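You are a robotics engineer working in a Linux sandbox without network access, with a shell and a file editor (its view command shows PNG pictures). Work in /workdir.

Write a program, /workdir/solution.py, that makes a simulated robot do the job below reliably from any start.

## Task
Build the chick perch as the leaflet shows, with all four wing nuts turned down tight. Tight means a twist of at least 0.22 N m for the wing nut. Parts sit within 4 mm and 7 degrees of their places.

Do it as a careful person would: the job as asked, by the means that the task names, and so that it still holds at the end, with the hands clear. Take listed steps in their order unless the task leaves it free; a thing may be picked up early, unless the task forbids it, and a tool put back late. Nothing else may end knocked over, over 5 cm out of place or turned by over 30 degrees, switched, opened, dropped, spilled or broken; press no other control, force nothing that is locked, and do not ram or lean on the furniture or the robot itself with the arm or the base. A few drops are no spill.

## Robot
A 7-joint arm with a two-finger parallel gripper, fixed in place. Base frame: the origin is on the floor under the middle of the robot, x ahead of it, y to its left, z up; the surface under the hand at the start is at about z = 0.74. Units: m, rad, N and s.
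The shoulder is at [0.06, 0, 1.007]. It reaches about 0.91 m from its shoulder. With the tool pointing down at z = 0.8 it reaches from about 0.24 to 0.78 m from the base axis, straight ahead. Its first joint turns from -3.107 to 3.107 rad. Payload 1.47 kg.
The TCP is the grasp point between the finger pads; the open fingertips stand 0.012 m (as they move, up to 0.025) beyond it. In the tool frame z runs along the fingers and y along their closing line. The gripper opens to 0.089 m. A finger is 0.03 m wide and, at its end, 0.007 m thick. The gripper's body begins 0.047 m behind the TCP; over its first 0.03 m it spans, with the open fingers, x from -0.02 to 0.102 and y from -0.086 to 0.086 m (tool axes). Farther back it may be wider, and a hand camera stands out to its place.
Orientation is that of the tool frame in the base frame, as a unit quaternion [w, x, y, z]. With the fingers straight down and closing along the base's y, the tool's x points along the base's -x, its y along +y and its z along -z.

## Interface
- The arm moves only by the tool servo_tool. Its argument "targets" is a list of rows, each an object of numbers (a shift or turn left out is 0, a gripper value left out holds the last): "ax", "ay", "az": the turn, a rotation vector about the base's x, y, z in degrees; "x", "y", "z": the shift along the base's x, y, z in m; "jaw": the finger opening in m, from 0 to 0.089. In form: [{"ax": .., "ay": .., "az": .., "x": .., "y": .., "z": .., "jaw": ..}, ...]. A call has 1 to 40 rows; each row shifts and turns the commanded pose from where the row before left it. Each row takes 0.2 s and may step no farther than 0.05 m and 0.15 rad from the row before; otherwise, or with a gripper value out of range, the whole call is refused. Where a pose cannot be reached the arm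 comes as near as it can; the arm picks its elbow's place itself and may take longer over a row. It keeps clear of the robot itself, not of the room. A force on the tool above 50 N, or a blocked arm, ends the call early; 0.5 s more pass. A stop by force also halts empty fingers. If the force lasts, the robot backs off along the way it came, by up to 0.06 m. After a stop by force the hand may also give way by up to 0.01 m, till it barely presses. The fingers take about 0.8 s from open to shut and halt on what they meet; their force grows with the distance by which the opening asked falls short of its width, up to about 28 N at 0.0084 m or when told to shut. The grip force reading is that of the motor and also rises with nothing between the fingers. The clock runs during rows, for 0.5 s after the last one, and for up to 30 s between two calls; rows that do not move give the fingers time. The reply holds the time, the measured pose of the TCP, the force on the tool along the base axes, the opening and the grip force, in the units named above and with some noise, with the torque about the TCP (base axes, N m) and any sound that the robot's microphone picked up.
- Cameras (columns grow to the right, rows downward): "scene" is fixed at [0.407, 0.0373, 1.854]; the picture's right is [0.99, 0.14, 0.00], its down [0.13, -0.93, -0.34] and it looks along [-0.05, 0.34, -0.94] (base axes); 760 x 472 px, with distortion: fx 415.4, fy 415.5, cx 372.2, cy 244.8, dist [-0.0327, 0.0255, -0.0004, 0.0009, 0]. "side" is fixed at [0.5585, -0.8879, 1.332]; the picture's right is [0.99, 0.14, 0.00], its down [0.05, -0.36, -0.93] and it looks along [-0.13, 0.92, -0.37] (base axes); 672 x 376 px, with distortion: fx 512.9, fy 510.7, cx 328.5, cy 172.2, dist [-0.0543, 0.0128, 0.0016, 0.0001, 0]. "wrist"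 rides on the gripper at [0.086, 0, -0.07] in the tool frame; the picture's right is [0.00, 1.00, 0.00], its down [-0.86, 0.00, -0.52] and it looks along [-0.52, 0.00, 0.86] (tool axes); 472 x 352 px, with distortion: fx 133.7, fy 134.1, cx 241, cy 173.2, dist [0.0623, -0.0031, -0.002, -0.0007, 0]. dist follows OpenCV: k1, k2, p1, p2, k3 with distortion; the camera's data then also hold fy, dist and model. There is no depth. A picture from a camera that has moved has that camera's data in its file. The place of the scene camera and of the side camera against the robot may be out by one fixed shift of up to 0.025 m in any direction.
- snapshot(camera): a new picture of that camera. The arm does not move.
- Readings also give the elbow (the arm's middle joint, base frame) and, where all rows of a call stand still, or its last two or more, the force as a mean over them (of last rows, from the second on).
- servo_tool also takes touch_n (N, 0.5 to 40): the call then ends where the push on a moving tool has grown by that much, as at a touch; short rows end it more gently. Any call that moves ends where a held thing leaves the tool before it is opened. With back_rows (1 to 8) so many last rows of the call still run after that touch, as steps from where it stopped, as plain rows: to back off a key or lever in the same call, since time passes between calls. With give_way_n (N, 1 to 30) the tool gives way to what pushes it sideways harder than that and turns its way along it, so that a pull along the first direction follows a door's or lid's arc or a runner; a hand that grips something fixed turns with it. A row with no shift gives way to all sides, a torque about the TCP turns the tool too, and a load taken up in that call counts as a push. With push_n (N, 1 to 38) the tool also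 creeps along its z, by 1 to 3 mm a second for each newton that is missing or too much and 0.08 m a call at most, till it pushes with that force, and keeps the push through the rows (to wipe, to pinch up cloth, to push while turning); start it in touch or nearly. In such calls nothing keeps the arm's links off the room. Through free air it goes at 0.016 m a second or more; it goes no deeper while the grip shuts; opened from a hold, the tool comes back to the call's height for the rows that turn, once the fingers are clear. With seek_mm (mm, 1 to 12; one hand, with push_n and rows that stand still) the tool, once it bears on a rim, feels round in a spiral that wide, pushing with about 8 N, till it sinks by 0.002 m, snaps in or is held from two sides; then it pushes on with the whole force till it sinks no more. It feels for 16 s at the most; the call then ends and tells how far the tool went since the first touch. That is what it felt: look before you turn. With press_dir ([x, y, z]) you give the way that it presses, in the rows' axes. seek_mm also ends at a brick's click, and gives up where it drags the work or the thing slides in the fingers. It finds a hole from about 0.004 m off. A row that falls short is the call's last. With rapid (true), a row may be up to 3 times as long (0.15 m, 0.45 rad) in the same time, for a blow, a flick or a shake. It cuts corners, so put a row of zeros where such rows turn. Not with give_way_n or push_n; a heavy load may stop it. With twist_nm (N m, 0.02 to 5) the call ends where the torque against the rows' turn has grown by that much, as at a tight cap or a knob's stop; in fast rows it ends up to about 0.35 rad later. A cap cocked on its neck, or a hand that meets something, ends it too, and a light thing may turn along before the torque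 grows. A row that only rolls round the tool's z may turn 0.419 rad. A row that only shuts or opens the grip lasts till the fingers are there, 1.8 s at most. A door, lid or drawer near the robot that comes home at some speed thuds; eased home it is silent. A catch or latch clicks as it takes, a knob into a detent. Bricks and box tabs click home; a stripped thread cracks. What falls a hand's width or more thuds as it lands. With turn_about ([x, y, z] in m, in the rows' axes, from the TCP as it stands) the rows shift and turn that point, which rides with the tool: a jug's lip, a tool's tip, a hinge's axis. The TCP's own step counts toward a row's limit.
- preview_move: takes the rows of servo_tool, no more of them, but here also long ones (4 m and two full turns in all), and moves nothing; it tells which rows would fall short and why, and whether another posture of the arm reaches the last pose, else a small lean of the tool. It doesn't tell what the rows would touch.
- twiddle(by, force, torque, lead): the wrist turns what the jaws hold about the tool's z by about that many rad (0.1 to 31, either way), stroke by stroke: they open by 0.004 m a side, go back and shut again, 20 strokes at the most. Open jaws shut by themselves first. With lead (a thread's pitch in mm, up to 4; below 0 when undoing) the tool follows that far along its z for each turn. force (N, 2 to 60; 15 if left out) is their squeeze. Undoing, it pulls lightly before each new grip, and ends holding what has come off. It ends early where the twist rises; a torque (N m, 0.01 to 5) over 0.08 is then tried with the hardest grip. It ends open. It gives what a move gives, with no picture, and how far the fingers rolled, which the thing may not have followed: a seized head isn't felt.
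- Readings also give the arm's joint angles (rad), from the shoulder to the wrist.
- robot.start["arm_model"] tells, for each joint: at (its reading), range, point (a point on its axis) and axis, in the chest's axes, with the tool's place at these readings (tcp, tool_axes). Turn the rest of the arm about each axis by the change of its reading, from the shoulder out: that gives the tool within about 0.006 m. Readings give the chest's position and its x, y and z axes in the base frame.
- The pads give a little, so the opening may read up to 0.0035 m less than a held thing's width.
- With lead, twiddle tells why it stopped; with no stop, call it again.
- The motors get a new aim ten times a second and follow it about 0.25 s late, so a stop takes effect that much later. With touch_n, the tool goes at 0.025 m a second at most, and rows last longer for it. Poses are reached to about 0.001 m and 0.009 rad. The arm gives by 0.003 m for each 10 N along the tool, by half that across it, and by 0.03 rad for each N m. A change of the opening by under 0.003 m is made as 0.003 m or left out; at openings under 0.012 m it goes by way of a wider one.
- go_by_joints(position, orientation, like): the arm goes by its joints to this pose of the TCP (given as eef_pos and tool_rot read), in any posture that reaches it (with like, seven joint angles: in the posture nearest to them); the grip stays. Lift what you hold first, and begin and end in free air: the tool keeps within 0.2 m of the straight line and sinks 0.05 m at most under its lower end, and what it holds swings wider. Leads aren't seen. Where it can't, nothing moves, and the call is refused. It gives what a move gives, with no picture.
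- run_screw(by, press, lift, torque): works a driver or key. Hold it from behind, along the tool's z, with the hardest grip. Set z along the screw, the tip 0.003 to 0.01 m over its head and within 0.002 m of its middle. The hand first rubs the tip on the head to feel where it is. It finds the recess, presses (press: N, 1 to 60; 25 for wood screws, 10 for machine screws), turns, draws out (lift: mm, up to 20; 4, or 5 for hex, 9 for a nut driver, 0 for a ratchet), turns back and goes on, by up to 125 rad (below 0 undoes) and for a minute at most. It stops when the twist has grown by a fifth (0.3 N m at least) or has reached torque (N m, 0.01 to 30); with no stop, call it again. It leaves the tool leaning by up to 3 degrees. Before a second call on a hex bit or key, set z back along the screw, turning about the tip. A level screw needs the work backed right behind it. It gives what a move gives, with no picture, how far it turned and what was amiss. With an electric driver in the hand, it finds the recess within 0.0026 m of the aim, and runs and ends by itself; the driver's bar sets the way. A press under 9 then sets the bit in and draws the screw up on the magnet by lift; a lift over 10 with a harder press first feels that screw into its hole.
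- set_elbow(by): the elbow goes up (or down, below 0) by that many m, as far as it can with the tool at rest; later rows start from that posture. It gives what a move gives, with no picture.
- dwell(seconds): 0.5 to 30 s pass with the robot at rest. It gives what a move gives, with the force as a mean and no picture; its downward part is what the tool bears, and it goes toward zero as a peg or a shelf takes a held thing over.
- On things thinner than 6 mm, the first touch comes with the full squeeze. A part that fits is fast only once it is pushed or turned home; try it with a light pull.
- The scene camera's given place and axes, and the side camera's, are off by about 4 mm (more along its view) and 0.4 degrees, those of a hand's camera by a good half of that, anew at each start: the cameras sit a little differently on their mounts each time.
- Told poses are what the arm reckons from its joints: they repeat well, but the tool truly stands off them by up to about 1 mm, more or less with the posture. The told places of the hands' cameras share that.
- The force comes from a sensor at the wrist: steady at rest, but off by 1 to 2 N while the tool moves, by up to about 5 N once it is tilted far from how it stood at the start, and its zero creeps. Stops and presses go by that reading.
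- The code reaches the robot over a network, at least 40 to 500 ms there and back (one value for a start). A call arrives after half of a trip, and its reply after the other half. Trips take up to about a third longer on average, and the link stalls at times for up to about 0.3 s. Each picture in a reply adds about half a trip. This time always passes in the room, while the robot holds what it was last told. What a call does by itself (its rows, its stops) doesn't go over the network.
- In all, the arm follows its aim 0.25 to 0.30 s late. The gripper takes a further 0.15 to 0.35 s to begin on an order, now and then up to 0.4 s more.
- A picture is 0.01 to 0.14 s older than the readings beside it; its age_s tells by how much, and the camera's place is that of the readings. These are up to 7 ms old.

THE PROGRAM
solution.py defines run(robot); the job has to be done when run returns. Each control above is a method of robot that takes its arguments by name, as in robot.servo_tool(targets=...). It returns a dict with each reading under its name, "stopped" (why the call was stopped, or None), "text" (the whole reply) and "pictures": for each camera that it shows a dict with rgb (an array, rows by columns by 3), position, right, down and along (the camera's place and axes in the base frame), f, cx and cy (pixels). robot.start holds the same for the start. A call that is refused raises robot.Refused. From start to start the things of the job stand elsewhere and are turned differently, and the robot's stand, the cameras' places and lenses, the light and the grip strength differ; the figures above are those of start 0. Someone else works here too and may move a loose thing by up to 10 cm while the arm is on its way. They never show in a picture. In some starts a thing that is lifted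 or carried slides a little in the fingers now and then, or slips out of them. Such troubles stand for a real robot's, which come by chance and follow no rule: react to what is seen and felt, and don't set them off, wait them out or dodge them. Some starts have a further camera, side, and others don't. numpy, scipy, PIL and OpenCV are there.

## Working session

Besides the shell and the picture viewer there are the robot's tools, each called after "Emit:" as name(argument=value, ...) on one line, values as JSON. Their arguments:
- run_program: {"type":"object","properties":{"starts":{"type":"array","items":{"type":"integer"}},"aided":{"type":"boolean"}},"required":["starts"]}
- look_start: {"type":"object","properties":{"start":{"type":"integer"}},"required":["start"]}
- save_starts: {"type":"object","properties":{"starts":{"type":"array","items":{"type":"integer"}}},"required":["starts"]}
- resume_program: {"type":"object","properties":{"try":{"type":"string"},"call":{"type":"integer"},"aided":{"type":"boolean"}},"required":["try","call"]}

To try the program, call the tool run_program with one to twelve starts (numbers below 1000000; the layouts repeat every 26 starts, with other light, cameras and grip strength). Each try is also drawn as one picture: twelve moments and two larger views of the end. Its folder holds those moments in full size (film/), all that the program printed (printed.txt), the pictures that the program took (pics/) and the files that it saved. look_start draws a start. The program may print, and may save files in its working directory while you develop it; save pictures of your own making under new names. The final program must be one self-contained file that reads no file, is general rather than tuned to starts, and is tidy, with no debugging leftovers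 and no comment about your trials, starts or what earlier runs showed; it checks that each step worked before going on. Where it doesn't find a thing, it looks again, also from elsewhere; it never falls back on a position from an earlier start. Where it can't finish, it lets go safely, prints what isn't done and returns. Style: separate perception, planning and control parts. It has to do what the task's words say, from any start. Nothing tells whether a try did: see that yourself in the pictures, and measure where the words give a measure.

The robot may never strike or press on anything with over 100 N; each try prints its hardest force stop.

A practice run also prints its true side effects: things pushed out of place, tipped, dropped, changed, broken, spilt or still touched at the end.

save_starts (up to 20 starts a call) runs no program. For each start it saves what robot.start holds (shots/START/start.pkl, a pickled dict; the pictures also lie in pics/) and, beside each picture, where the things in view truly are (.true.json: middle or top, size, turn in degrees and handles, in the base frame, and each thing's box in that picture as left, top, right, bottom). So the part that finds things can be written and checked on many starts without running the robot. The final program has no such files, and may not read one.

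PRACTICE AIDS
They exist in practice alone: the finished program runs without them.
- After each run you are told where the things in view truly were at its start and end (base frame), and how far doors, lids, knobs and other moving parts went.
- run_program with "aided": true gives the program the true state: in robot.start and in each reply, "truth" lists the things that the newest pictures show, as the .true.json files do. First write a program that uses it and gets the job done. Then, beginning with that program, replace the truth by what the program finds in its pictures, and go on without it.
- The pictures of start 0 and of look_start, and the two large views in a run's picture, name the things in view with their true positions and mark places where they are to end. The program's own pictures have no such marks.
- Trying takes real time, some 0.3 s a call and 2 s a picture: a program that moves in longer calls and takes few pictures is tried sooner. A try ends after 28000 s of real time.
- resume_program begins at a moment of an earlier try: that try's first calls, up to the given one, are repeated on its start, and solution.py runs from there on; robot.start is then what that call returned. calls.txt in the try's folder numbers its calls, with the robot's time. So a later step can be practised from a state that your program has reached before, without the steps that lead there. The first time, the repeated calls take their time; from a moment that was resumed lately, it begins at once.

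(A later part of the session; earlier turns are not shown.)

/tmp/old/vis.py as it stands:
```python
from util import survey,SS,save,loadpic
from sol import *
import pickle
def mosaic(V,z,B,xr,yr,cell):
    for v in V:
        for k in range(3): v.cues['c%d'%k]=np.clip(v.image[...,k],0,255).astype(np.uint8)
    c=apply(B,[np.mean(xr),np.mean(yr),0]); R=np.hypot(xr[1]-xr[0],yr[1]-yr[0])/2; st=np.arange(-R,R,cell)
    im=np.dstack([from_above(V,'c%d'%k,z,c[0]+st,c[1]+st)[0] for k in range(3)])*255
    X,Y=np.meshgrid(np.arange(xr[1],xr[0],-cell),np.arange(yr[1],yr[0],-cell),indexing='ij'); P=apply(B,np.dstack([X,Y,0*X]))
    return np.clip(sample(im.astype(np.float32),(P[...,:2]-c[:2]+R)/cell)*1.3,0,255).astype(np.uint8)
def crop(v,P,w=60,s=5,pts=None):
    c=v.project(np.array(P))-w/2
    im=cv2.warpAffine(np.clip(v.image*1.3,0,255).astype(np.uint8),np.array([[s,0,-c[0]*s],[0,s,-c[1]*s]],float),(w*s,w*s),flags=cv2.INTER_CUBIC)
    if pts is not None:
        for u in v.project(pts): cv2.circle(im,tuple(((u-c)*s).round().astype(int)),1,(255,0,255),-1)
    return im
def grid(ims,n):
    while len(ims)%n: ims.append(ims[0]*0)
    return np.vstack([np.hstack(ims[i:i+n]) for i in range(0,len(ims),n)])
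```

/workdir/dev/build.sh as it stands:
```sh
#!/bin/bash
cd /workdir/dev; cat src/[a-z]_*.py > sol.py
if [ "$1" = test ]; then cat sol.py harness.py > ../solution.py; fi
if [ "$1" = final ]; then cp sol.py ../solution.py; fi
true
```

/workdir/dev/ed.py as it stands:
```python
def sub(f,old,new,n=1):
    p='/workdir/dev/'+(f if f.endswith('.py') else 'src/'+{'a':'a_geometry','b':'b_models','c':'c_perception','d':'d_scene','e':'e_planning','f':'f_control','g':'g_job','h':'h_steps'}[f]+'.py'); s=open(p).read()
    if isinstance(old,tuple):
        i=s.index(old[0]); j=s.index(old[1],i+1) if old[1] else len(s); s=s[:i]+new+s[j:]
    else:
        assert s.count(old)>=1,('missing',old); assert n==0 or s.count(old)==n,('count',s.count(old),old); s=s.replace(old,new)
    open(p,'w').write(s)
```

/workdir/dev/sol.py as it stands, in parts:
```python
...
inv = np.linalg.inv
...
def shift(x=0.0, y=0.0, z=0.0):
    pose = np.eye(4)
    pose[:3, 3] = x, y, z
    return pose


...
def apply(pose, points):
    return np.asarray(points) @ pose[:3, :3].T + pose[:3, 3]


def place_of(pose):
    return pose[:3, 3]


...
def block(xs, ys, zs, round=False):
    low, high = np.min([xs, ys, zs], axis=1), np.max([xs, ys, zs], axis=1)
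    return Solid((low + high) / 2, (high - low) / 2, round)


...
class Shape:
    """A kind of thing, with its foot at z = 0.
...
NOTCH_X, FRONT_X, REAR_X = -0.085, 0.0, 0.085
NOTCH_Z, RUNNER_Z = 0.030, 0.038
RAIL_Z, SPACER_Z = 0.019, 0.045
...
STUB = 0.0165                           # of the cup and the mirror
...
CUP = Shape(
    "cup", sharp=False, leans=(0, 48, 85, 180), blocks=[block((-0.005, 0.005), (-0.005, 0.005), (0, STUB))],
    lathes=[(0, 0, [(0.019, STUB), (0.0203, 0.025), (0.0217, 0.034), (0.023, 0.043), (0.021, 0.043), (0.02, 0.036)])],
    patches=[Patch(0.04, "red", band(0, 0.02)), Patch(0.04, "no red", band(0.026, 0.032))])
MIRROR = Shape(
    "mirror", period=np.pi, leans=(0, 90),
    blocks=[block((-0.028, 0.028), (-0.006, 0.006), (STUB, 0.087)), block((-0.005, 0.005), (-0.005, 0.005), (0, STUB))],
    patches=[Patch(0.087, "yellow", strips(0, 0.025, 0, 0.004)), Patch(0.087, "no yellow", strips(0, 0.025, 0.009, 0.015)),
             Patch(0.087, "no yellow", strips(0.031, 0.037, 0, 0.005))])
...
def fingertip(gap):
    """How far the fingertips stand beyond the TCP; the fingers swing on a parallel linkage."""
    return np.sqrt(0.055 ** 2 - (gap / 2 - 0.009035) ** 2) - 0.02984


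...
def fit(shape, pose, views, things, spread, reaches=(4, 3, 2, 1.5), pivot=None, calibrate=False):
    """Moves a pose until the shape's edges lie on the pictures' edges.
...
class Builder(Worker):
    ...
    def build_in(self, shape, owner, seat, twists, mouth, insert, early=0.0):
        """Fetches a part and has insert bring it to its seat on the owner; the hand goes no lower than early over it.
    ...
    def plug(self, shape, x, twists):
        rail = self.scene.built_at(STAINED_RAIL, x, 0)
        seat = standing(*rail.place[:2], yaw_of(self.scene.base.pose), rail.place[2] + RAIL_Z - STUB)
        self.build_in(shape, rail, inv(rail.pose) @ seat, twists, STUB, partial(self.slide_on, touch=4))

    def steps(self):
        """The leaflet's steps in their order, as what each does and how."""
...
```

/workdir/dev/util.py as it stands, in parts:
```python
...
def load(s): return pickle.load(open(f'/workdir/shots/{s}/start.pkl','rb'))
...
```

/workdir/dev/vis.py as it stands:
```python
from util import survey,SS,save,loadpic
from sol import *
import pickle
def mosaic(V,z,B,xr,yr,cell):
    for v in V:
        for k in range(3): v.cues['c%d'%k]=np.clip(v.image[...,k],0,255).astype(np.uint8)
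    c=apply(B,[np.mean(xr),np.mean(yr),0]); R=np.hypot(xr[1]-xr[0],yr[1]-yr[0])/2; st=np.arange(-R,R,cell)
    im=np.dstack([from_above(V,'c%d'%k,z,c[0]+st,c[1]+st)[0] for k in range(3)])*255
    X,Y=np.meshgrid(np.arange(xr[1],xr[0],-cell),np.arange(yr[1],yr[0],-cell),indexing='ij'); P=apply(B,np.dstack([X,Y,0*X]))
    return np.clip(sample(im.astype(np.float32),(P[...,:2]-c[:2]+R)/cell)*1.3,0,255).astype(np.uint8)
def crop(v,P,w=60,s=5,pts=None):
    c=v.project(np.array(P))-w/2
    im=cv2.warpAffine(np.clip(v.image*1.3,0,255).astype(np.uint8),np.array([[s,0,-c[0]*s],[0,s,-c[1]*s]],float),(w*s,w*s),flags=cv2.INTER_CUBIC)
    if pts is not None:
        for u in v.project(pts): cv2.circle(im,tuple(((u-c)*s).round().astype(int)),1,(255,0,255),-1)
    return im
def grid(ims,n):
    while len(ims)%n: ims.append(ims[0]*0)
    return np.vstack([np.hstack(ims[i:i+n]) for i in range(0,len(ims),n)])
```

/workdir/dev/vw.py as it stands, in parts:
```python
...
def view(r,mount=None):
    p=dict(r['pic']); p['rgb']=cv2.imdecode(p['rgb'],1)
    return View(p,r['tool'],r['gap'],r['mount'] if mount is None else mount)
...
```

View /workdir/v/a.png

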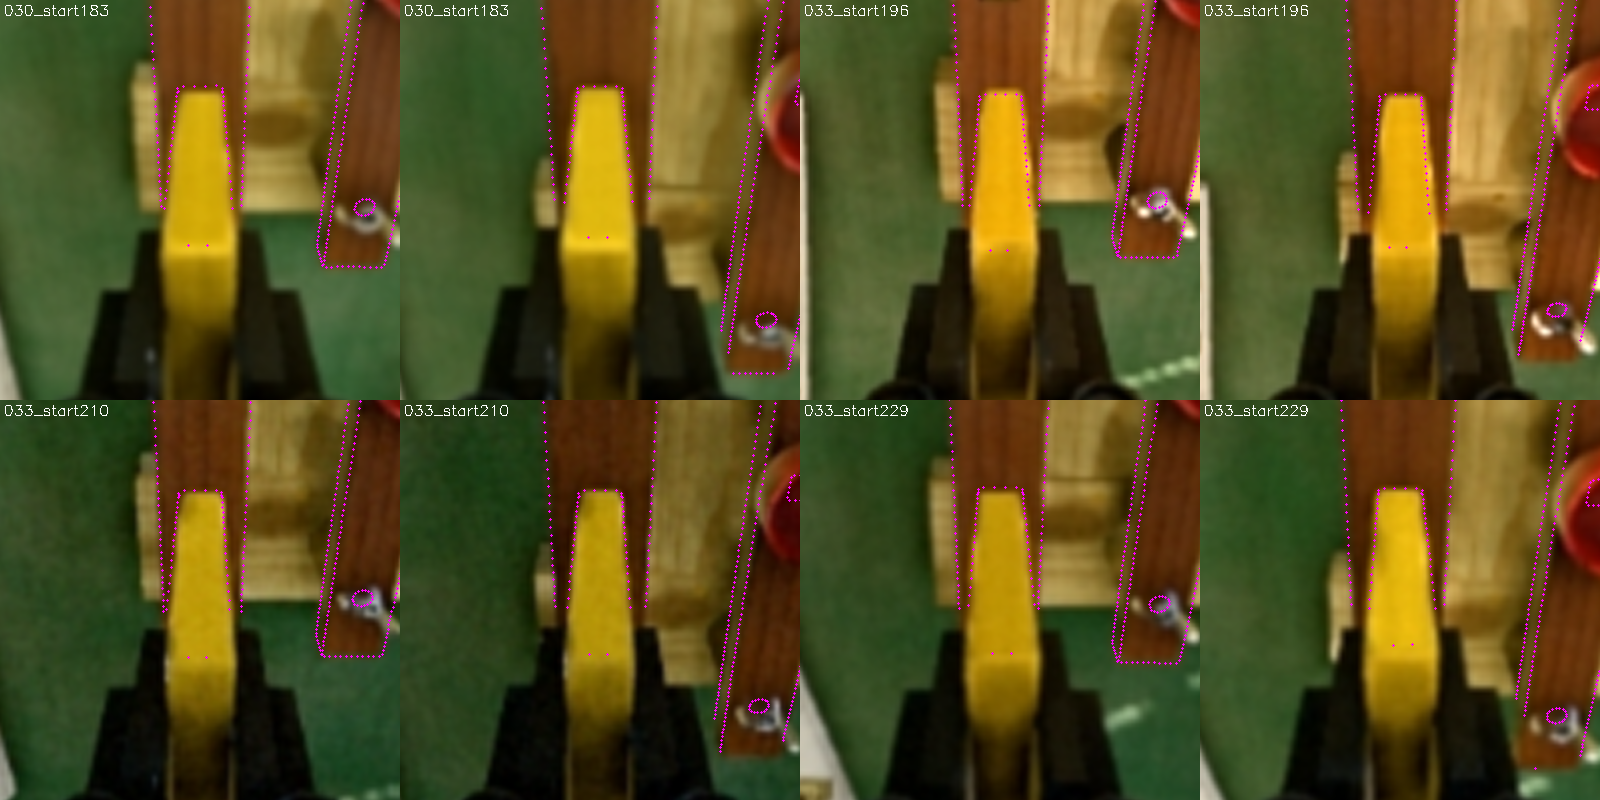

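```bash
cd /workdir/dev; cat > d20.py <<'E'
from vw import *
P=pickle.load(open('plugs.pkl','rb')); ims=[]
first=1
for run,name,r1,r2,r3 in P:
    if name!='mirror' or not r2['truth']: continue
    out=run
    for r in (r1,r2):
        t=[t for t in r['truth'] if t['name']=='small mirror']
        if not t: continue
        t=t[0]
        if first: print(t); first=0
        c=apply(inv(r['tool']),t['centre'])*1e3; e=apply(r['held'][1],MIRROR.middle)*1e3
        g=r['held'][1]
        out+='  | true %s tilt %s est %s pitch %.1f'%(np.round(c,1),t['tilt'],np.round(e,1),np.degrees(np.arcsin(g[0,2])))
    print(out)
E
OMP_NUM_THREADS=1 python3 d20.py; grep -h "fit mirror 1 " /workdir/runs/0[23]*/log.txt | awk '{print}' | sed -E 's/ +/ /g' | awk 'length<200' | grep -E "\[ ?-?[0-9.]+ +-?([3-9]|[1-9][0-9])\.[0-9]? +-?[0-9.]+ ?\] (err|no)" | head -20
```

```text
{'name': 'small mirror', 'centre': [0.283, 0.566, 0.966], 'size': [0.056, 0.012, 0.087], 'yaw': -45.0, 'tilt': 0, 'foot_top_z': [0.923, 1.01]}
026_start133  | true [ 0.7 -0.4 43.7] tilt 0 est [ 0.2  0.  43.5] pitch 0.0  | true [ 0.5  0.1 43.5] tilt 0 est [-0.2 -0.1 41.2] pitch 0.4
026_start143  | true [ 0.5 -0.1 41.9] tilt 1 est [-0.1 -0.  43.4] pitch 0.0  | true [-0.  -0.5 42.4] tilt 1 est [-0.5  0.1 42.6] pitch 0.6
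026_start156  | true [-0.6 -0.1 46.3] tilt 0 est [-0.3  0.  43.6] pitch 0.0  | true [-0.3  0.5 46.5] tilt 0 est [-0.1 -0.1 45. ] pitch -0.4
026_start157  | true [ 0.5  0.  41.6] tilt 0 est [ 0.1 -0.  43.1] pitch -0.0  | true [ 0.5  0.3 41.6] tilt 1 est [-0.8  0.1 41.5] pitch 1.5
028_start164  | true [ 2.2  0.3 43.3] tilt 0 est [ 0.2  0.  43.1] pitch -0.0  | true [ 2.2  0.9 42.5] tilt 0 est [-0.   0.1 42.4] pitch 0.2
028_start165  | true [ 0.1  0.6 43.8] tilt 0 est [-0.3  0.  43.9] pitch -0.0  | true [-0.1 -0.1 43.6] tilt 0 est [-0.4  0.1 42.5] pitch 0.3
030_start167  | true [ 0.8 -0.5 42.4] tilt 0 est [-0.5  0.  43. ] pitch 0.0  | true [-0.3  0.2 42.5] tilt 1 est [-1.2  0.1 41.5] pitch 1.2
030_start169  | true [ 1.7 -0.1 43.3] tilt 0 est [ 0.1  0.  43.9] pitch 0.0  | true [ 0.8  0.5 43.4] tilt 0 est [-0.   0.1 45. ] pitch 0.2
030_start179  | true [ 0.5 -0.5 44.2] tilt 0 est [-0.1 -0.  43.3] pitch 0.0  | true [ 0.4 -0.  43.3] tilt 0 est [-0.1 -0.1 41.7] pitch -0.3
030_start182  | true [-0.3  0.6 43.6] tilt 0 est [-0.1  0.  43.8] pitch -0.0  | true [-0.2  0.2 43.4] tilt 1 est [-0.6 -0.1 42.4] pitch 0.9
030_start183  | true [ 0.  -0.4 42.8] tilt 0 est [-0.2  0.  43.4] pitch 0.0  | true [ 0.3 -0.2 42.8] tilt 1 est [-1.1  0.1 43.5] pitch 1.5
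030_start198  | true [ 0.1  0.6 44.2] tilt 0 est [-0.3  0.  44. ] pitch 0.0  | true [ 0.2  1.2 43.5] tilt 1 est [-0.6 -0.2 44.3] pitch 0.6
033_start196  | true [ 1.7 -0.4 43.2] tilt 0 est [-0.1  0.  43.3] pitch -0.0  | true [ 1.6 -0.2 42.8] tilt 0 est [ 0.   0.1 44.8] pitch -0.2
033_start210  | true [ 1.7  0.5 42.7] tilt 1 est [-0.4  0.  43.3] pitch 0.0  | true [ 2.1  0.5 43.7] tilt 1 est [-0.8  0.1 43.2] pitch 0.7
033_start211  | true [ 1.  -0.2 43.1] tilt 0 est [ 0.  -0.  42.8] pitch 0.0  | true [ 1.4 -0.1 42.3] tilt 0 est [-0.1 -0.  43.1] pitch 0.2
033_start212  | true [ 0.9 -0.3 43.5] tilt 0 est [ 0.6  0.  43.7] pitch 0.0  | true [ 1.2  0.1 43.3] tilt 1 est [-0.  -0.2 42.3] pitch 1.0
033_start213  | true [ 1.  -0.2 49.7] tilt 1 est [-0.1  0.  43.7] pitch -0.0  | true [ 0.9 -0.4 50.5] tilt 2 est [ 0.5  0.2 45.4] pitch -1.1
033_start214  | true [ 1.1 -0.6 42.7] tilt 0 est [ 0.4  0.  43.4] pitch -0.0  | true [ 1.1 -0.3 42.5] tilt 0 est [ 0.3  0.2 43.1] pitch 0.0
033_start223  | true [ 0.9 -0.4 42.7] tilt 0 est [ 0.3  0.  43.3] pitch 0.0  | true [ 1.1 -0.1 42.6] tilt 0 est [ 0.2  0.  41.9] pitch 0.2
033_start229  | true [-0.5  1.  42.4] tilt 0 est [ 0.4  0.  43.6] pitch -0.0  | true [-0.7  0.5 42.6] tilt 1 est [-0.5 -0.  43.7] pitch 1.5
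033_start233  | true [ 0.3 -0.2 43.6] tilt 1 est [-0.3 -0.  43.4] pitch 0.0  | true [ 1.1 -0.  43.3] tilt 1 est [-0.8  0.1 42.5] pitch 0.8
```

```bash
cd /workdir/dev; cat > d21.py <<'E'
from vw import *
P=pickle.load(open('plugs.pkl','rb'))
def model(hx,lo,hy=0.006):
    return Shape("mirror", period=np.pi, leans=(0, 90), blocks=[block((-hx, hx), (-hy, hy), (lo, 0.087)), block((-0.005, 0.005), (-0.005, 0.005), (0, lo))])
for hx,lo,hy,pitch in ((0.028,STUB,.006,0.03),(0.027,STUB,.006,0.03),(0.0265,STUB,.006,0.03),(0.027,STUB,.0063,0.03),(0.027,STUB,.006,0.01),(0.027,STUB,.006,0),(0.0265,STUB,.006,0),(0.028,STUB,.006,0)):
    M=model(hx,lo,hy); rows=[]
    for run,name,r1,r2,r3 in P:
        if name!='mirror' or not r2['truth']: continue
        g=g0=r1['held'][1]
        for r in (r1,r2):
            v=view(r); pads=v.tool@shift(z=fingertip(v.gap)-0.008)
            s=fit(M,v.tool@g,[v],[],(0.0005,0.0002,0.003,0,pitch,0),(5,3,2,1.5),pivot=pads); g=inv(v.tool)@s.pose
        t=[t for t in r2['truth'] if t['name']=='small mirror'][0]; c=apply(inv(r2['tool']),t['centre'])
        # where the stub went in, against the nominal socket
        T=r3['things']; B=[p for n,p,l in T if n=='base'][0]; p=[p for n,p,l in T if n=='mirror'][0]
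        gl=r2['held'][1]
        rows.append([*(place_of(g)-place_of(g0))[[0,2]]*1e3,*(apply(g,M.middle)-c)[[0,2]]*1e3,s.score])
    rows=np.array(rows); print(hx,hy,pitch,'stub moved x,z / centre err x,z / score: mean',rows.mean(0).round(2),'sd',rows.std(0).round(2))
E
OMP_NUM_THREADS=1 python3 d21.py
```

```text
0.028 0.006 0.03 stub moved x,z / centre err x,z / score: mean [-1.02 -0.33 -1.15 -0.33  0.79] sd [1.19 1.48 0.79 1.65 0.24]
0.027 0.006 0.03 stub moved x,z / centre err x,z / score: mean [ 0.27 -0.18 -0.61 -0.19  0.81] sd [0.92 1.42 0.72 1.06 0.24]
0.0265 0.006 0.03 stub moved x,z / centre err x,z / score: mean [ 0.68  0.39 -0.4   0.38  0.8 ] sd [0.88 1.6  0.75 1.08 0.23]
0.027 0.0063 0.03 stub moved x,z / centre err x,z / score: mean [ 0.21 -0.18 -0.64 -0.19  0.64] sd [0.96 1.34 0.74 1.19 0.19]
0.027 0.006 0.01 stub moved x,z / centre err x,z / score: mean [-0.03 -0.03 -0.72 -0.04  0.8 ] sd [0.36 1.74 0.72 0.95 0.24]
0.027 0.006 0 stub moved x,z / centre err x,z / score: mean [-0.06 -0.2  -0.74 -0.21  0.79] sd [0.17 1.39 0.72 1.81 0.26]
0.0265 0.006 0 stub moved x,z / centre err x,z / score: mean [ 0.01  0.23 -0.67  0.22  0.78] sd [0.1  1.35 0.76 1.95 0.26]
0.028 0.006 0 stub moved x,z / centre err x,z / score: mean [-0.18 -1.09 -0.86 -1.1   0.76] sd [0.15 1.61 0.75 1.7  0.24]
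```

```bash
cd /workdir/dev; python3 - <<'E'
from ed import sub
sub('b','''MIRROR = Shape(
    "mirror", period=np.pi, leans=(0, 90),
    blocks=[block((-0.028, 0.028),''','''MIRROR = Shape(                         # its rounded corners make it look a little narrower than it is
    "mirror", period=np.pi, leans=(0, 90),
    blocks=[block((-0.027, 0.027),''')
sub('d','MIRROR: (0.0005, 0.0002, slide, 0, 0.03, 0)','MIRROR: (0.0005, 0.0002, slide, 0, 0.015, 0)')
sub('h',('    def plug(self','    def steps('),'''    def plug(self, shape, x, level, twists):
        """The bolts keep a rail's socket midway between them."""
        seat = shift(x, 0, RUNNER_Z + level * SPACER_Z + RAIL_Z - STUB)
        self.build_in(shape, self.scene.base, seat, twists, STUB, partial(self.slide_on, touch=4))

''')
sub('h','partial(self.plug, CUP, FRONT_X, (0','partial(self.plug, CUP, FRONT_X, 1, (0')
sub('h','partial(self.plug, MIRROR, REAR_X, (-90,))','partial(self.plug, MIRROR, REAR_X, 2, (-90,))')
E
./build.sh test; cat src/a_geometry.py
```

```text
"""Builds the chick perch with one arm and the camera on its hand.

The parts of this file: geometry, models (kit and hand), perception, planning, control, the job.
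Poses are 4 x 4 matrices in the robot's base frame; units are m, rad and N.
"""
from collections import namedtuple
from contextlib import suppress
from functools import lru_cache, partial
from heapq import heappop, heappush
from itertools import product, tee

import cv2
import numpy as np
from scipy import ndimage
from scipy.spatial.transform import Rotation

# ======================================================================================
# Geometry
# ======================================================================================

TABLE = 0.74
SHOULDER = np.array([0.06, 0.0, 1.007])
FULL_REACH = 0.9                        # nothing on the table farther than this from the shoulder can be got at
UP = np.array([0.0, 0.0, 1.0])
DEG = np.pi / 180
inv = np.linalg.inv
norm = np.linalg.norm


def shift(x=0.0, y=0.0, z=0.0):
    pose = np.eye(4)
    pose[:3, 3] = x, y, z
    return pose


def turn(x=0.0, y=0.0, z=0.0):
    """The pose turned by a rotation vector."""
    pose = np.eye(4)
    pose[:3, :3] = cv2.Rodrigues(np.array([x, y, z], float))[0]
    return pose


def nudge(step):
    """The pose given by three shifts and a rotation vector."""
    return shift(*step[:3]) @ turn(*step[3:])


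def apply(pose, points):
    return np.asarray(points) @ pose[:3, :3].T + pose[:3, 3]


def place_of(pose):
    return pose[:3, 3]


def yaw_of(pose):
    return np.arctan2(pose[1, 0], pose[0, 0])


def lean_of(pose):
    """The angle between a pose's z axis and the vertical."""
    return np.arccos(np.clip(pose[2, 2], -1, 1))


def turn_between(start, end):
    return Rotation.from_matrix(end[:3, :3] @ start[:3, :3].T).as_rotvec()


def step_between(start, end):
    return np.r_[place_of(end) - place_of(start), turn_between(start, end)]


def stepped(pose, step):
    return shift(*step[:3]) @ turned_about(pose, place_of(pose), step[3:])


def pieces(step, length=0.045, swing=0.14):
    """A step cut into equal ones that are no longer and turn no farther than given."""
    count = int(max(1, np.ceil(norm(step[:3]) / length), np.ceil(norm(step[3:]) / swing)))
    return [step / count] * count


def turned_about(pose, point, rotation):
    """The pose turned about a point by a rotation vector in the base's axes."""
    return shift(*point) @ turn(*rotation) @ shift(*-np.asarray(point)) @ pose


def standing(x, y, yaw=0.0, z=TABLE):
    return shift(x, y, z) @ turn(z=yaw)


def spun(pose, twists):
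    """A pose turned about its own z axis by each of some numbers of degrees."""
    return [pose @ turn(z=twist * DEG) for twist in twists]


def azimuth(point):
    return np.arctan2(point[1] - SHOULDER[1], point[0] - SHOULDER[0])


def away_at(point):
    """The level direction away from the robot at a point."""
    return turn(z=azimuth(point))[:3, 0]


def hand_down(point, heading, tilt=0.0):
    """A tool pose with the fingers down and the camera towards heading; tilt raises the camera."""
    return standing(point[0], point[1], heading, point[2]) @ turn(y=-tilt) @ turn(x=np.pi)


def way_out(tool):
    """The steepest direction in which open fingers come off what is between them."""
    way = UP - tool[2, 1] * tool[:3, 1]
    return way / norm(way)


def to_polar(tool):
    """A tool pose as radius, azimuth, height, roll from the outward direction and two leans."""
    point = place_of(tool)
    local = turn(z=-azimuth(point)) @ tool
    axis = np.cross(-UP, local[:3, 2])
    lean = axis * np.arccos(np.clip(-local[2, 2], -1, 1)) / max(norm(axis), 1e-9)
    roll = yaw_of(turn(*-lean) @ local)
    return np.array([norm((point - SHOULDER)[:2]), azimuth(point), point[2], roll, lean[0], lean[1]])


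def from_polar(polar):
    radius, bearing, height, roll, lean_x, lean_y = polar
    return (standing(SHOULDER[0], SHOULDER[1], bearing, height) @ shift(radius)
            @ turn(lean_x, lean_y) @ turn(z=roll) @ turn(x=np.pi))


def line(start, end):
    """Evenly spaced poses on the straight way, without its start."""
    steps = pieces(step_between(start, end))
    return [stepped(start, step * (index + 1)) for index, step in enumerate(steps)]
```

Emit:
run_program(starts=[223,230,215,216,217,218,225,226,227,228,232], aided=true)

```text
start 223: the program ran to its end; ended at 1431 s after 546 calls; force stops 0; side effects: none; picture: runs/038_start223/film.png
truly, at the start (base frame, m): pale rail middle [0.166, 0.577, 0.749], turned 43.0 degrees; stained rail middle [0.096, 0.601, 0.749], turned 45.0 degrees; stained rail middle [0.069, 0.671, 0.749], turned 49.0 degrees; round spacer middle [0.292, 0.163, 0.762], turned 180.0 degrees; round spacer middle [0.506, 0.084, 0.762], turned -89.0 degrees; round spacer middle [0.649, 0.072, 0.762], turned -38.0 degrees; round spacer middle [0.563, 0.448, 0.762], turned 154.0 degrees; round spacer middle [0.729, 0.297, 0.762], turned 170.0 degrees; round spacer middle [0.559, 0.034, 0.762], turned 178.0 degrees; wooden peg middle [0.479, 0.177, 0.767], turned -59.0 degrees; wooden peg middle [0.58, 0.51, 0.767], turned 39.0 degrees; treat cup middle [0.647, 0.223, 0.784], turned -45.0 degrees; small mirror middle [0.7, 0.17, 0.806], turned 45.0 degrees; wing nut middle [0.516, -0.02, 0.75], turned 46.0 degrees; wing nut middle [0.534, 0.265, 0.75], turned 107.0 degrees; wing nut middle [0.42, 0.117, 0.75], turned 103.0 degrees
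truly, at the end (base frame, m): pale rail middle [0.269, 0.339, 0.779], turned 135.0 degrees; stained rail middle [0.389, 0.459, 0.877], turned 135.0 degrees; stained rail middle [0.329, 0.399, 0.832], turned 135.0 degrees; round spacer middle [0.241, 0.488, 0.8], turned -135.0 degrees; round spacer middle [0.418, 0.31, 0.8], turned -89.0 degrees; round spacer middle [0.478, 0.371, 0.845], turned 7.0 degrees; round spacer middle [0.478, 0.371, 0.8], turned 146.0 degrees; round spacer middle [0.301, 0.548, 0.845], turned -160.0 degrees; round spacer middle [0.301, 0.547, 0.8], turned -123.0 degrees; wooden peg middle [0.358, 0.25, 0.779], turned -43.0 degrees; wooden peg middle [0.181, 0.427, 0.779], turned 67.0 degrees; treat cup middle [0.329, 0.398, 0.846], turned 45.0 degrees; small mirror middle [0.39, 0.459, 0.913], turned -45.0 degrees; wing nut middle [0.241, 0.487, 0.852], turned -166.0 degrees; wing nut middle [0.301, 0.547, 0.897], turned 5.0 degrees; wing nut middle [0.478, 0.371, 0.897], turned 165.0 degrees
The chick perch is built.
cpu 74 s, views 136, calls 546

start 230: the program ran to its end; ended at 1278 s after 505 calls; force stops 9, the hardest at 57 N; side effects: none; picture: runs/038_start230/film.png
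truly, at the start (base frame, m): pale rail middle [0.074, 0.601, 0.749], turned 47.0 degrees; stained rail middle [0.022, 0.679, 0.749], turned 47.0 degrees; stained rail middle [-0.046, 0.763, 0.749], turned -130.0 degrees; round spacer middle [0.146, 0.348, 0.762], turned 85.0 degrees; round spacer middle [0.495, 0.227, 0.762], turned -167.0 degrees; round spacer middle [0.629, 0.426, 0.762], turned -166.0 degrees; round spacer middle [0.431, 0.191, 0.762], turned 50.0 degrees; round spacer middle [0.202, 0.296, 0.762], turned 54.0 degrees; round spacer middle [0.473, 0.326, 0.762], turned 76.0 degrees; wooden peg middle [0.423, 0.072, 0.767], turned -111.0 degrees; wooden peg middle [0.488, 0.47, 0.767], turned 70.0 degrees; treat cup middle [0.576, 0.293, 0.784], turned -45.0 degrees; small mirror middle [0.629, 0.24, 0.806], turned 45.0 degrees; wing nut middle [0.548, 0.154, 0.75], turned 97.0 degrees; wing nut middle [0.316, 0.187, 0.75], turned 165.0 degrees; wing nut middle [0.704, 0.241, 0.75], turned 76.0 degrees
truly, at the end (base frame, m): pale rail middle [0.198, 0.41, 0.779], turned 135.0 degrees; stained rail middle [0.258, 0.47, 0.832], turned 135.0 degrees; stained rail middle [0.317, 0.531, 0.877], turned 135.0 degrees; round spacer middle [0.407, 0.442, 0.8], turned 66.0 degrees; round spacer middle [0.23, 0.618, 0.8], turned -114.0 degrees; round spacer middle [0.407, 0.442, 0.845], turned -151.0 degrees; round spacer middle [0.348, 0.382, 0.8], turned 93.0 degrees; round spacer middle [0.17, 0.559, 0.8], turned 68.0 degrees; round spacer middle [0.231, 0.619, 0.845], turned 106.0 degrees; wooden peg middle [0.11, 0.499, 0.779], turned -34.0 degrees; wooden peg middle [0.287, 0.322, 0.779], turned 86.0 degrees; treat cup middle [0.576, 0.293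, 0.784], turned -45.0 degrees; small mirror middle [0.63, 0.241, 0.806], turned 45.0 degrees; wing nut middle [0.17, 0.559, 0.852], turned -160.0 degrees; wing nut middle [0.347, 0.382, 0.852], turned -3.0 degrees; wing nut middle [0.704, 0.241, 0.75], turned 76.0 degrees
#311 arm has met something
#351 arm has met something
#413 hand met something on its way to wing nut
#429 hand met something on its way to wing nut
#444 hand met something on its way to wing nut
#452 arm has met something
#467 hand met something on its way to wing nut
#475 arm has met something
#492 hand met something on its way to wing nut
#500 arm has met something
Stopped: the arm has met something. Not done: turn the rear right wing nut down tight; turn the rear left wing nut down tight; put the cup in the front rail; put the mirror in the rear rail.
cpu 81 s, views 122, calls 505

start 215: the program ran to its end; ended at 1340 s after 548 calls; force stops 0; side effects: none; picture: runs/038_start215/film.png
truly, at the start (base frame, m): pale rail middle [0.419, 0.439, 0.749], turned -1.0 degrees; stained rail middle [0.446, 0.51, 0.749], turned -3.0 degrees; stained rail middle [0.491, 0.583, 0.749], turned -179.0 degrees; round spacer middle [0.417, -0.012, 0.762], turned -172.0 degrees; round spacer middle [0.335, -0.163, 0.762], turned 15.0 degrees; round spacer middle [0.36, -0.093, 0.762], turned 147.0 degrees; round spacer middle [0.521, -0.01, 0.762], turned -30.0 degrees; round spacer middle [0.692, 0.146, 0.762], turned -14.0 degrees; round spacer middle [0.302, 0.089, 0.762], turned -107.0 degrees; wooden peg middle [0.788, -0.128, 0.767], turned -32.0 degrees; wooden peg middle [0.371, -0.301, 0.767], turned -175.0 degrees; treat cup middle [0.565, -0.15, 0.784], turned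 -90.0 degrees; small mirror middle [0.565, -0.225, 0.806], turned 0.0 degrees; wing nut middle [0.498, -0.176, 0.75], turned -77.0 degrees; wing nut middle [0.634, -0.145, 0.75], turned 14.0 degrees; wing nut middle [0.648, 0.087, 0.75], turned 163.0 degrees
truly, at the end (base frame, m): pale rail middle [0.379, 0.201, 0.779], turned 89.0 degrees; stained rail middle [0.463, 0.2, 0.832], turned 90.0 degrees; stained rail middle [0.549, 0.198, 0.877], turned 89.0 degrees; round spacer middle [0.465, 0.325, 0.8], turned -84.0 degrees; round spacer middle [0.547, 0.074, 0.8], turned 59.0 degrees; round spacer middle [0.55, 0.324, 0.8], turned -166.0 degrees; round spacer middle [0.547, 0.073, 0.845], turned 32.0 degrees; round spacer middle [0.551, 0.323, 0.845], turned 105.0 degrees; round spacer middle [0.462, 0.075, 0.8], turned -93.0 degrees; wooden peg middle [0.379, 0.325, 0.779], turned 27.0 degrees; wooden peg middle [0.377, 0.075, 0.779], turned -114.0 degrees; treat cup middle [0.463, 0.199, 0.846], turned -1.0 degrees; small mirror middle [0.549, 0.198, 0.913], turned -91.0 degrees; wing nut middle [0.55, 0.323, 0.897], turned 155.0 degrees; wing nut middle [0.547, 0.073, 0.897], turned 131.0 degrees; wing nut middle [0.462, 0.074, 0.852], turned -47.0 degrees
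The chick perch is built.
cpu 76 s, views 130, calls 548

start 216: the program ran to its end; ended at 1253 s after 510 calls; force stops 0; side effects: none; picture: runs/038_start216/film.png
truly, at the start (base frame, m): pale rail middle [0.212, 0.531, 0.749], turned 49.0 degrees; stained rail middle [0.118, 0.583, 0.749], turned 55.0 degrees; stained rail middle [0.018, 0.651, 0.749], turned 41.0 degrees; round spacer middle [0.653, 0.094, 0.762], turned -97.0 degrees; round spacer middle [0.651, 0.435, 0.762], turned 118.0 degrees; round spacer middle [0.841, 0.239, 0.762], turned 19.0 degrees; round spacer middle [0.641, -0.074, 0.762], turned -88.0 degrees; round spacer middle [0.484, 0.042, 0.762], turned -134.0 degrees; round spacer middle [0.496, 0.127, 0.762], turned -25.0 degrees; wooden peg middle [0.554, 0.095, 0.767], turned 169.0 degrees; wooden peg middle [0.618, 0.194, 0.767], turned -12.0 degrees; treat cup middle [0.682, 0.187, 0.784], turned -45.0 degrees; small mirror middle [0.735, 0.134, 0.806], turned 45.0 degrees; wing nut middle [0.577, 0.426, 0.75], turned -118.0 degrees; wing nut middle [0.283, 0.217, 0.75], turned -20.0 degrees; wing nut middle [0.721, 0.038, 0.75], turned 176.0 degrees
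truly, at the end (base frame, m): pale rail middle [0.303, 0.303, 0.779], turned 135.0 degrees; stained rail middle [0.363, 0.363, 0.832], turned 135.0 degrees; stained rail middle [0.424, 0.423, 0.877], turned 135.0 degrees; round spacer middle [0.275, 0.452, 0.8], turned -23.0 degrees; round spacer middle [0.512, 0.335, 0.845], turned 117.0 degrees; round spacer middle [0.335, 0.512, 0.845], turned 69.0 degrees; round spacer middle [0.452, 0.274, 0.8], turned -73.0 degrees; round spacer middle [0.336, 0.512, 0.8], turned -77.0 degrees; round spacer middle [0.513, 0.335, 0.8], turned -19.0 degrees; wooden peg middle [0.392, 0.215, 0.779], turned -178.0 degrees; wooden peg middle [0.215, 0.392, 0.779], turned -165.0 degrees; treat cup middle [0.363, 0.363, 0.846], turned 45.0 degrees; small mirror middle [0.424, 0.422, 0.913], turned -45.0 degrees; wing nut middle [0.275, 0.452, 0.852], turned 1.0 degrees; wing nut middle [0.512, 0.334, 0.897], turned 160.0 degrees; wing nut middle [0.451, 0.274, 0.852], turned -19.0 degrees
The chick perch is built.
cpu 83 s, views 135, calls 510

start 217: the program ran to its end; ended at 1552 s after 562 calls; force stops 0; side effects: none; picture: runs/038_start217/film.png
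truly, at the start (base frame, m): pale rail middle [0.485, 0.439, 0.749], turned -5.0 degrees; stained rail middle [0.51, 0.503, 0.749], turned 0.0 degrees; stained rail middle [0.488, 0.639, 0.749], turned 5.0 degrees; round spacer middle [0.327, -0.005, 0.762], turned -79.0 degrees; round spacer middle [0.453, -0.29, 0.762], turned -86.0 degrees; round spacer middle [0.491, -0.113, 0.762], turned 120.0 degrees; round spacer middle [0.573, -0.351, 0.762], turned -164.0 degrees; round spacer middle [0.401, -0.155, 0.762], turned -26.0 degrees; round spacer middle [0.471, -0.016, 0.762], turned -146.0 degrees; wooden peg middle [0.583, -0.294, 0.767], turned -141.0 degrees; wooden peg middle [0.679, 0.005, 0.767], turned 65.0 degrees; treat cup middle [0.615, -0.15, 0.784], turned -90.0 degrees; small mirror middle [0.615, -0.225, 0.806], turned 0.0 degrees; wing nut middle [0.375, -0.244, 0.75], turned 142.0 degrees; wing nut middle [0.677, 0.091, 0.75], turned -56.0 degrees; wing nut middle [0.722, -0.218, 0.75], turned 144.0 degrees
truly, at the end (base frame, m): pale rail middle [0.43, 0.199, 0.779], turned 90.0 degrees; stained rail middle [0.515, 0.199, 0.832], turned 90.0 degrees; stained rail middle [0.6, 0.199, 0.877], turned -90.0 degrees; round spacer middle [0.6, 0.323, 0.8], turned -42.0 degrees; round spacer middle [0.6, 0.323, 0.845], turned -26.0 degrees; round spacer middle [0.6, 0.074, 0.8], turned 135.0 degrees; round spacer middle [0.515, 0.323, 0.8], turned -105.0 degrees; round spacer middle [0.6, 0.074, 0.845], turned 20.0 degrees; round spacer middle [0.516, 0.073, 0.8], turned -115.0 degrees; wooden peg middle [0.429, 0.323, 0.779], turned -40.0 degrees; wooden peg middle [0.431, 0.074, 0.779], turned 76.0 degrees; treat cup middle [0.516,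 0.198, 0.846], turned 0.0 degrees; small mirror middle [0.6, 0.199, 0.913], turned -90.0 degrees; wing nut middle [0.515, 0.074, 0.852], turned -48.0 degrees; wing nut middle [0.6, 0.324, 0.897], turned 153.0 degrees; wing nut middle [0.515, 0.324, 0.852], turned -164.0 degrees
#159 spacer is no longer where it was
The chick perch is built.
cpu 101 s, views 149, calls 562

start 218: the program ran to its end; ended at 1475 s after 562 calls; force stops 0; side effects: none; picture: runs/038_start218/film.png
truly, at the start (base frame, m): pale rail middle [0.227, 0.554, 0.749], turned 43.0 degrees; stained rail middle [0.131, 0.56, 0.749], turned 47.0 degrees; stained rail middle [0.026, 0.649, 0.749], turned -118.0 degrees; round spacer middle [0.623, 0.122, 0.762], turned 164.0 degrees; round spacer middle [0.438, 0.136, 0.762], turned -100.0 degrees; round spacer middle [0.577, 0.059, 0.762], turned -146.0 degrees; round spacer middle [0.575, -0.077, 0.762], turned -41.0 degrees; round spacer middle [0.646, 0.008, 0.762], turned -128.0 degrees; round spacer middle [0.741, 0.371, 0.762], turned 92.0 degrees; wooden peg middle [0.515, 0.178, 0.767], turned -76.0 degrees; wooden peg middle [0.556, 0.221, 0.767], turned -37.0 degrees; treat cup middle [0.682, 0.187, 0.784], turned -45.0 degrees; small mirror middle [0.735, 0.134, 0.806], turned 45.0 degrees; wing nut middle [0.592, 0.35, 0.75], turned -39.0 degrees; wing nut middle [0.462, 0.061, 0.75], turned -151.0 degrees; wing nut middle [0.798, 0.134, 0.75], turned 96.0 degrees
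truly, at the end (base frame, m): pale rail middle [0.304, 0.304, 0.779], turned 135.0 degrees; stained rail middle [0.425, 0.424, 0.877], turned 135.0 degrees; stained rail middle [0.364, 0.365, 0.832], turned -45.0 degrees; round spacer middle [0.514, 0.336, 0.845], turned 164.0 degrees; round spacer middle [0.338, 0.512, 0.8], turned -52.0 degrees; round spacer middle [0.454, 0.275, 0.8], turned -131.0 degrees; round spacer middle [0.277, 0.452, 0.8], turned 49.0 degrees; round spacer middle [0.513, 0.336, 0.8], turned -105.0 degrees; round spacer middle [0.338, 0.513, 0.845], turned 122.0 degrees; wooden peg middle [0.216, 0.392, 0.779], turned -18.0 degrees; wooden peg middle [0.393, 0.215, 0.779], turned -31.0 degrees; treat cup middle [0.364, 0.365, 0.846], turned 45.0 degrees; small mirror middle [0.425, 0.424, 0.913], turned -45.0 degrees; wing nut middle [0.513, 0.335, 0.897], turned -26.0 degrees; wing nut middle [0.453, 0.275, 0.852], turned -25.0 degrees; wing nut middle [0.337, 0.512, 0.897], turned 177.0 degrees
The chick perch is built.
cpu 75 s, views 134, calls 562

start 225: the program ran to its end; ended at 1430 s after 586 calls; force stops 0; side effects: none; picture: runs/038_start225/film.png
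truly, at the start (base frame, m): pale rail middle [0.064, 0.662, 0.749], turned 38.0 degrees; stained rail middle [0.005, 0.716, 0.749], turned 45.0 degrees; stained rail middle [-0.039, 0.754, 0.749], turned 45.0 degrees; round spacer middle [0.317, 0.295, 0.762], turned -45.0 degrees; round spacer middle [0.38, 0.154, 0.762], turned -175.0 degrees; round spacer middle [0.39, 0.311, 0.762], turned -100.0 degrees; round spacer middle [0.428, 0.238, 0.762], turned 29.0 degrees; round spacer middle [0.066, 0.421, 0.762], turned 36.0 degrees; round spacer middle [0.701, 0.382, 0.762], turned -113.0 degrees; wooden peg middle [0.673, 0.291, 0.767], turned 53.0 degrees; wooden peg middle [0.444, 0.555, 0.767], turned -147.0 degrees; treat cup middle [0.541, 0.329, 0.784], turned -45.0 degrees; small mirror middle [0.594, 0.276, 0.806], turned 45.0 degrees; wing nut middle [0.531, 0.558, 0.75], turned -5.0 degrees; wing nut middle [0.54, 0.162, 0.75], turned -142.0 degrees; wing nut middle [0.465, 0.297, 0.75], turned -75.0 degrees
truly, at the end (base frame, m): pale rail middle [0.159, 0.447, 0.779], turned 134.0 degrees; stained rail middle [0.22, 0.506, 0.832], turned -46.0 degrees; stained rail middle [0.281, 0.566, 0.877], turned -46.0 degrees; round spacer middle [0.368, 0.476, 0.845], turned -22.0 degrees; round spacer middle [0.195, 0.656, 0.845], turned -130.0 degrees; round spacer middle [0.307, 0.417, 0.8], turned -60.0 degrees; round spacer middle [0.133, 0.596, 0.8], turned 88.0 degrees; round spacer middle [0.195, 0.655, 0.8], turned 22.0 degrees; round spacer middle [0.368, 0.476, 0.8], turned -94.0 degrees; wooden peg middle [0.247, 0.357, 0.779], turned 89.0 degrees; wooden peg middle [0.073, 0.536, 0.779], turned -121.0 degrees; treat cup middle [0.22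, 0.507, 0.846], turned 44.0 degrees; small mirror middle [0.281, 0.565, 0.913], turned -46.0 degrees; wing nut middle [0.368, 0.475, 0.897], turned 65.0 degrees; wing nut middle [0.307, 0.416, 0.852], turned -5.0 degrees; wing nut middle [0.195, 0.655, 0.897], turned 17.0 degrees
The chick perch is built.
cpu 82 s, views 140, calls 586

start 226: the program ran to its end; ended at 1403 s after 633 calls; force stops 0; side effects: none; picture: runs/038_start226/film.png
truly, at the start (base frame, m): pale rail middle [0.123, 0.607, 0.749], turned 36.0 degrees; stained rail middle [-0.036, 0.757, 0.749], turned 56.0 degrees; stained rail middle [0.031, 0.647, 0.749], turned 45.0 degrees; round spacer middle [0.394, 0.199, 0.762], turned 82.0 degrees; round spacer middle [0.267, 0.236, 0.762], turned -134.0 degrees; round spacer middle [0.641, 0.046, 0.762], turned -129.0 degrees; round spacer middle [0.512, 0.216, 0.762], turned -46.0 degrees; round spacer middle [0.475, 0.318, 0.762], turned 179.0 degrees; round spacer middle [0.555, 0.47, 0.762], turned 147.0 degrees; wooden peg middle [0.477, 0.505, 0.767], turned 120.0 degrees; wooden peg middle [0.57, 0.108, 0.767], turned 46.0 degrees; treat cup middle [0.612, 0.258, 0.784], turned -45.0 degrees; small mirror middle [0.665, 0.205, 0.806], turned 45.0 degrees; wing nut middle [0.46, 0.083, 0.75], turned -38.0 degrees; wing nut middle [0.541, 0.176, 0.75], turned -157.0 degrees; wing nut middle [0.617, 0.403, 0.75], turned 79.0 degrees
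truly, at the end (base frame, m): pale rail middle [0.234, 0.375, 0.779], turned 136.0 degrees; stained rail middle [0.353, 0.497, 0.877], turned -44.0 degrees; stained rail middle [0.293, 0.437, 0.832], turned 135.0 degrees; round spacer middle [0.441, 0.409, 0.8], turned 83.0 degrees; round spacer middle [0.383, 0.349, 0.8], turned -103.0 degrees; round spacer middle [0.442, 0.409, 0.845], turned -88.0 degrees; round spacer middle [0.205, 0.524, 0.8], turned 0.0 degrees; round spacer middle [0.264, 0.585, 0.845], turned -105.0 degrees; round spacer middle [0.264, 0.583, 0.8], turned -169.0 degrees; wooden peg middle [0.145, 0.463, 0.779], turned 151.0 degrees; wooden peg middle [0.323, 0.288, 0.779], turned 75.0 degrees; treat cup middle [0.293, 0.437, 0.846], turned 45.0 degrees; small mirror middle [0.353, 0.497, 0.913], turned -45.0 degrees; wing nut middle [0.442, 0.409, 0.897], turned 169.0 degrees; wing nut middle [0.383, 0.348, 0.852], turned -15.0 degrees; wing nut middle [0.204, 0.523, 0.852], turned -159.0 degrees
The chick perch is built.
cpu 77 s, views 129, calls 633

start 227: the program did not end by itself; ended at 161 s after 90 calls; force stops 0; side effects: none; picture: runs/038_start227/film.png
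truly, at the start (base frame, m): pale rail middle [0.455, 0.287, 0.749], turned -5.0 degrees; stained rail middle [0.481, 0.37, 0.749], turned -4.0 degrees; stained rail middle [0.468, 0.487, 0.749], turned -176.0 degrees; round spacer middle [0.491, -0.309, 0.762], turned -100.0 degrees; round spacer middle [0.307, -0.292, 0.762], turned 35.0 degrees; round spacer middle [0.404, -0.298, 0.762], turned -154.0 degrees; round spacer middle [0.641, -0.235, 0.762], turned 161.0 degrees; round spacer middle [0.288, -0.192, 0.762], turned -160.0 degrees; round spacer middle [0.456, -0.402, 0.762], turned 77.0 degrees; wooden peg middle [0.327, -0.371, 0.767], turned -79.0 degrees; wooden peg middle [0.646, 0.041, 0.767], turned -26.0 degrees; treat cup middle [0.565, -0.3, 0.784], turned -90.0 degrees; small mirror middle [0.565, -0.375, 0.806], turned 0.0 degrees; wing nut middle [0.373, -0.236, 0.75], turned 61.0 degrees; wing nut middle [0.391, -0.168, 0.75], turned 63.0 degrees; wing nut middle [0.297, 0.036, 0.75], turned -169.0 degrees
truly, at the end (base frame, m): pale rail middle [0.455, 0.287, 0.749], turned -5.0 degrees; stained rail middle [0.481, 0.37, 0.749], turned -4.0 degrees; stained rail middle [0.468, 0.487, 0.749], turned -176.0 degrees; round spacer middle [0.491, -0.309, 0.762], turned -100.0 degrees; round spacer middle [0.307, -0.292, 0.762], turned 35.0 degrees; round spacer middle [0.404, -0.298, 0.762], turned -154.0 degrees; round spacer middle [0.641, -0.235, 0.762], turned 161.0 degrees; round spacer middle [0.288, -0.192, 0.762], turned -160.0 degrees; round spacer middle [0.456, -0.402, 0.762], turned 77.0 degrees; wooden peg middle [0.327, -0.371, 0.767], turned -79.0 degrees; wooden peg middle [0.646, 0.041, 0.767], turned -26.0 degrees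; treat cup middle [0.565, -0.3, 0.784], turned -90.0 degrees; small mirror middle [0.565, -0.375, 0.806], turned 0.0 degrees; wing nut middle [0.373, -0.236, 0.75], turned 61.0 degrees; wing nut middle [0.391, -0.168, 0.75], turned 63.0 degrees; wing nut middle [0.297, 0.036, 0.75], turned -169.0 degrees

start 228: the program ran to its end; ended at 1835 s after 675 calls; force stops 0; side effects: none; picture: runs/038_start228/film.png
truly, at the start (base frame, m): pale rail middle [0.446, 0.307, 0.749], turned 0.0 degrees; stained rail middle [0.492, 0.398, 0.749], turned 12.0 degrees; stained rail middle [0.464, 0.551, 0.749], turned 0.0 degrees; round spacer middle [0.388, -0.199, 0.762], turned -27.0 degrees; round spacer middle [0.485, -0.29, 0.762], turned -45.0 degrees; round spacer middle [0.601, -0.412, 0.762], turned 136.0 degrees; round spacer middle [0.291, -0.06, 0.762], turned 51.0 degrees; round spacer middle [0.456, -0.153, 0.762], turned -76.0 degrees; round spacer middle [0.723, -0.114, 0.762], turned 80.0 degrees; wooden peg middle [0.292, 0.023, 0.767], turned -56.0 degrees; wooden peg middle [0.284, -0.149, 0.767], turned 43.0 degrees; treat cup middle [0.565, -0.25, 0.784], turned -90.0 degrees; small mirror middle [0.565, -0.325, 0.806], turned 0.0 degrees; wing nut middle [0.69, -0.322, 0.75], turned 111.0 degrees; wing nut middle [0.347, -0.38, 0.75], turned 24.0 degrees; wing nut middle [0.615, -0.109, 0.75], turned -169.0 degrees
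truly, at the end (base frame, m): pale rail middle [0.38, 0.101, 0.779], turned 90.0 degrees; stained rail middle [0.464, 0.1, 0.832], turned 90.0 degrees; stained rail middle [0.55, 0.101, 0.877], turned 90.0 degrees; round spacer middle [0.55, 0.226, 0.8], turned 32.0 degrees; round spacer middle [0.55, 0.226, 0.845], turned 45.0 degrees; round spacer middle [0.55, -0.024, 0.845], turned 166.0 degrees; round spacer middle [0.55, -0.024, 0.8], turned 78.0 degrees; round spacer middle [0.465, 0.226, 0.8], turned -25.0 degrees; round spacer middle [0.465, -0.025, 0.8], turned 66.0 degrees; wooden peg middle [0.379, 0.226, 0.779], turned -27.0 degrees; wooden peg middle [0.38, -0.025, 0.779], turned 64.0 degrees; treat cup middle [0.465, 0.101, 0.846], turned 0.0 degrees; small mirror middle [0.55, 0.101, 0.913], turned -90.0 degrees; wing nut middle [0.464, -0.025, 0.852], turned -60.0 degrees; wing nut middle [0.464, 0.225, 0.852], turned 150.0 degrees; wing nut middle [0.549, 0.225, 0.897], turned -31.0 degrees
#120 peg slipped out of fingers
#280 spacer is no longer where it was
#446 wing nut slipped out of fingers
#542 wing nut slipped out of fingers
#643 arm has met something
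The chick perch is built.
cpu 119 s, views 169, calls 675

start 232: the program ran to its end; ended at 1280 s after 528 calls; force stops 0; side effects: none; picture: runs/038_start232/film.png
truly, at the start (base frame, m): pale rail middle [0.472, 0.335, 0.749], turned 4.0 degrees; stained rail middle [0.441, 0.403, 0.749], turned 1.0 degrees; stained rail middle [0.497, 0.508, 0.749], turned -17.0 degrees; round spacer middle [0.34, -0.376, 0.762], turned -23.0 degrees; round spacer middle [0.464, -0.378, 0.762], turned -20.0 degrees; round spacer middle [0.402, -0.171, 0.762], turned 67.0 degrees; round spacer middle [0.279, -0.236, 0.762], turned 81.0 degrees; round spacer middle [0.694, -0.26, 0.762], turned -7.0 degrees; round spacer middle [0.468, -0.161, 0.762], turned -77.0 degrees; wooden peg middle [0.691, -0.101, 0.767], turned 154.0 degrees; wooden peg middle [0.522, -0.137, 0.767], turned 40.0 degrees; treat cup middle [0.565, -0.25, 0.784], turned -90.0 degrees; small mirror middle [0.565, -0.325, 0.806], turned 0.0 degrees; wing nut middle [0.646, -0.334, 0.75], turned 29.0 degrees; wing nut middle [0.693, -0.387, 0.75], turned -170.0 degrees; wing nut middle [0.303, -0.03, 0.75], turned 142.0 degrees
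truly, at the end (base frame, m): pale rail middle [0.38, 0.101, 0.779], turned 90.0 degrees; stained rail middle [0.465, 0.102, 0.832], turned 90.0 degrees; stained rail middle [0.55, 0.101, 0.877], turned 90.0 degrees; round spacer middle [0.55, -0.024, 0.845], turned 37.0 degrees; round spacer middle [0.551, -0.024, 0.8], turned 22.0 degrees; round spacer middle [0.465, -0.024, 0.8], turned 67.0 degrees; round spacer middle [0.55, 0.226, 0.8], turned 159.0 degrees; round spacer middle [0.55, 0.227, 0.845], turned 39.0 degrees; round spacer middle [0.466, 0.226, 0.8], turned -32.0 degrees; wooden peg middle [0.379, -0.024, 0.779], turned 170.0 degrees; wooden peg middle [0.38, 0.226, 0.779], turned 73.0 degrees; treat cup middle [0.466, 0.102, 0.846], turned 0.0 degrees; small mirror middle [0.55, 0.101, 0.913], turned -90.0 degrees; wing nut middle [0.55, -0.024, 0.897], turned 117.0 degrees; wing nut middle [0.55, 0.226, 0.897], turned -33.0 degrees; wing nut middle [0.465, -0.024, 0.852], turned -54.0 degrees
The chick perch is built.
cpu 75 s, views 130, calls 528
```

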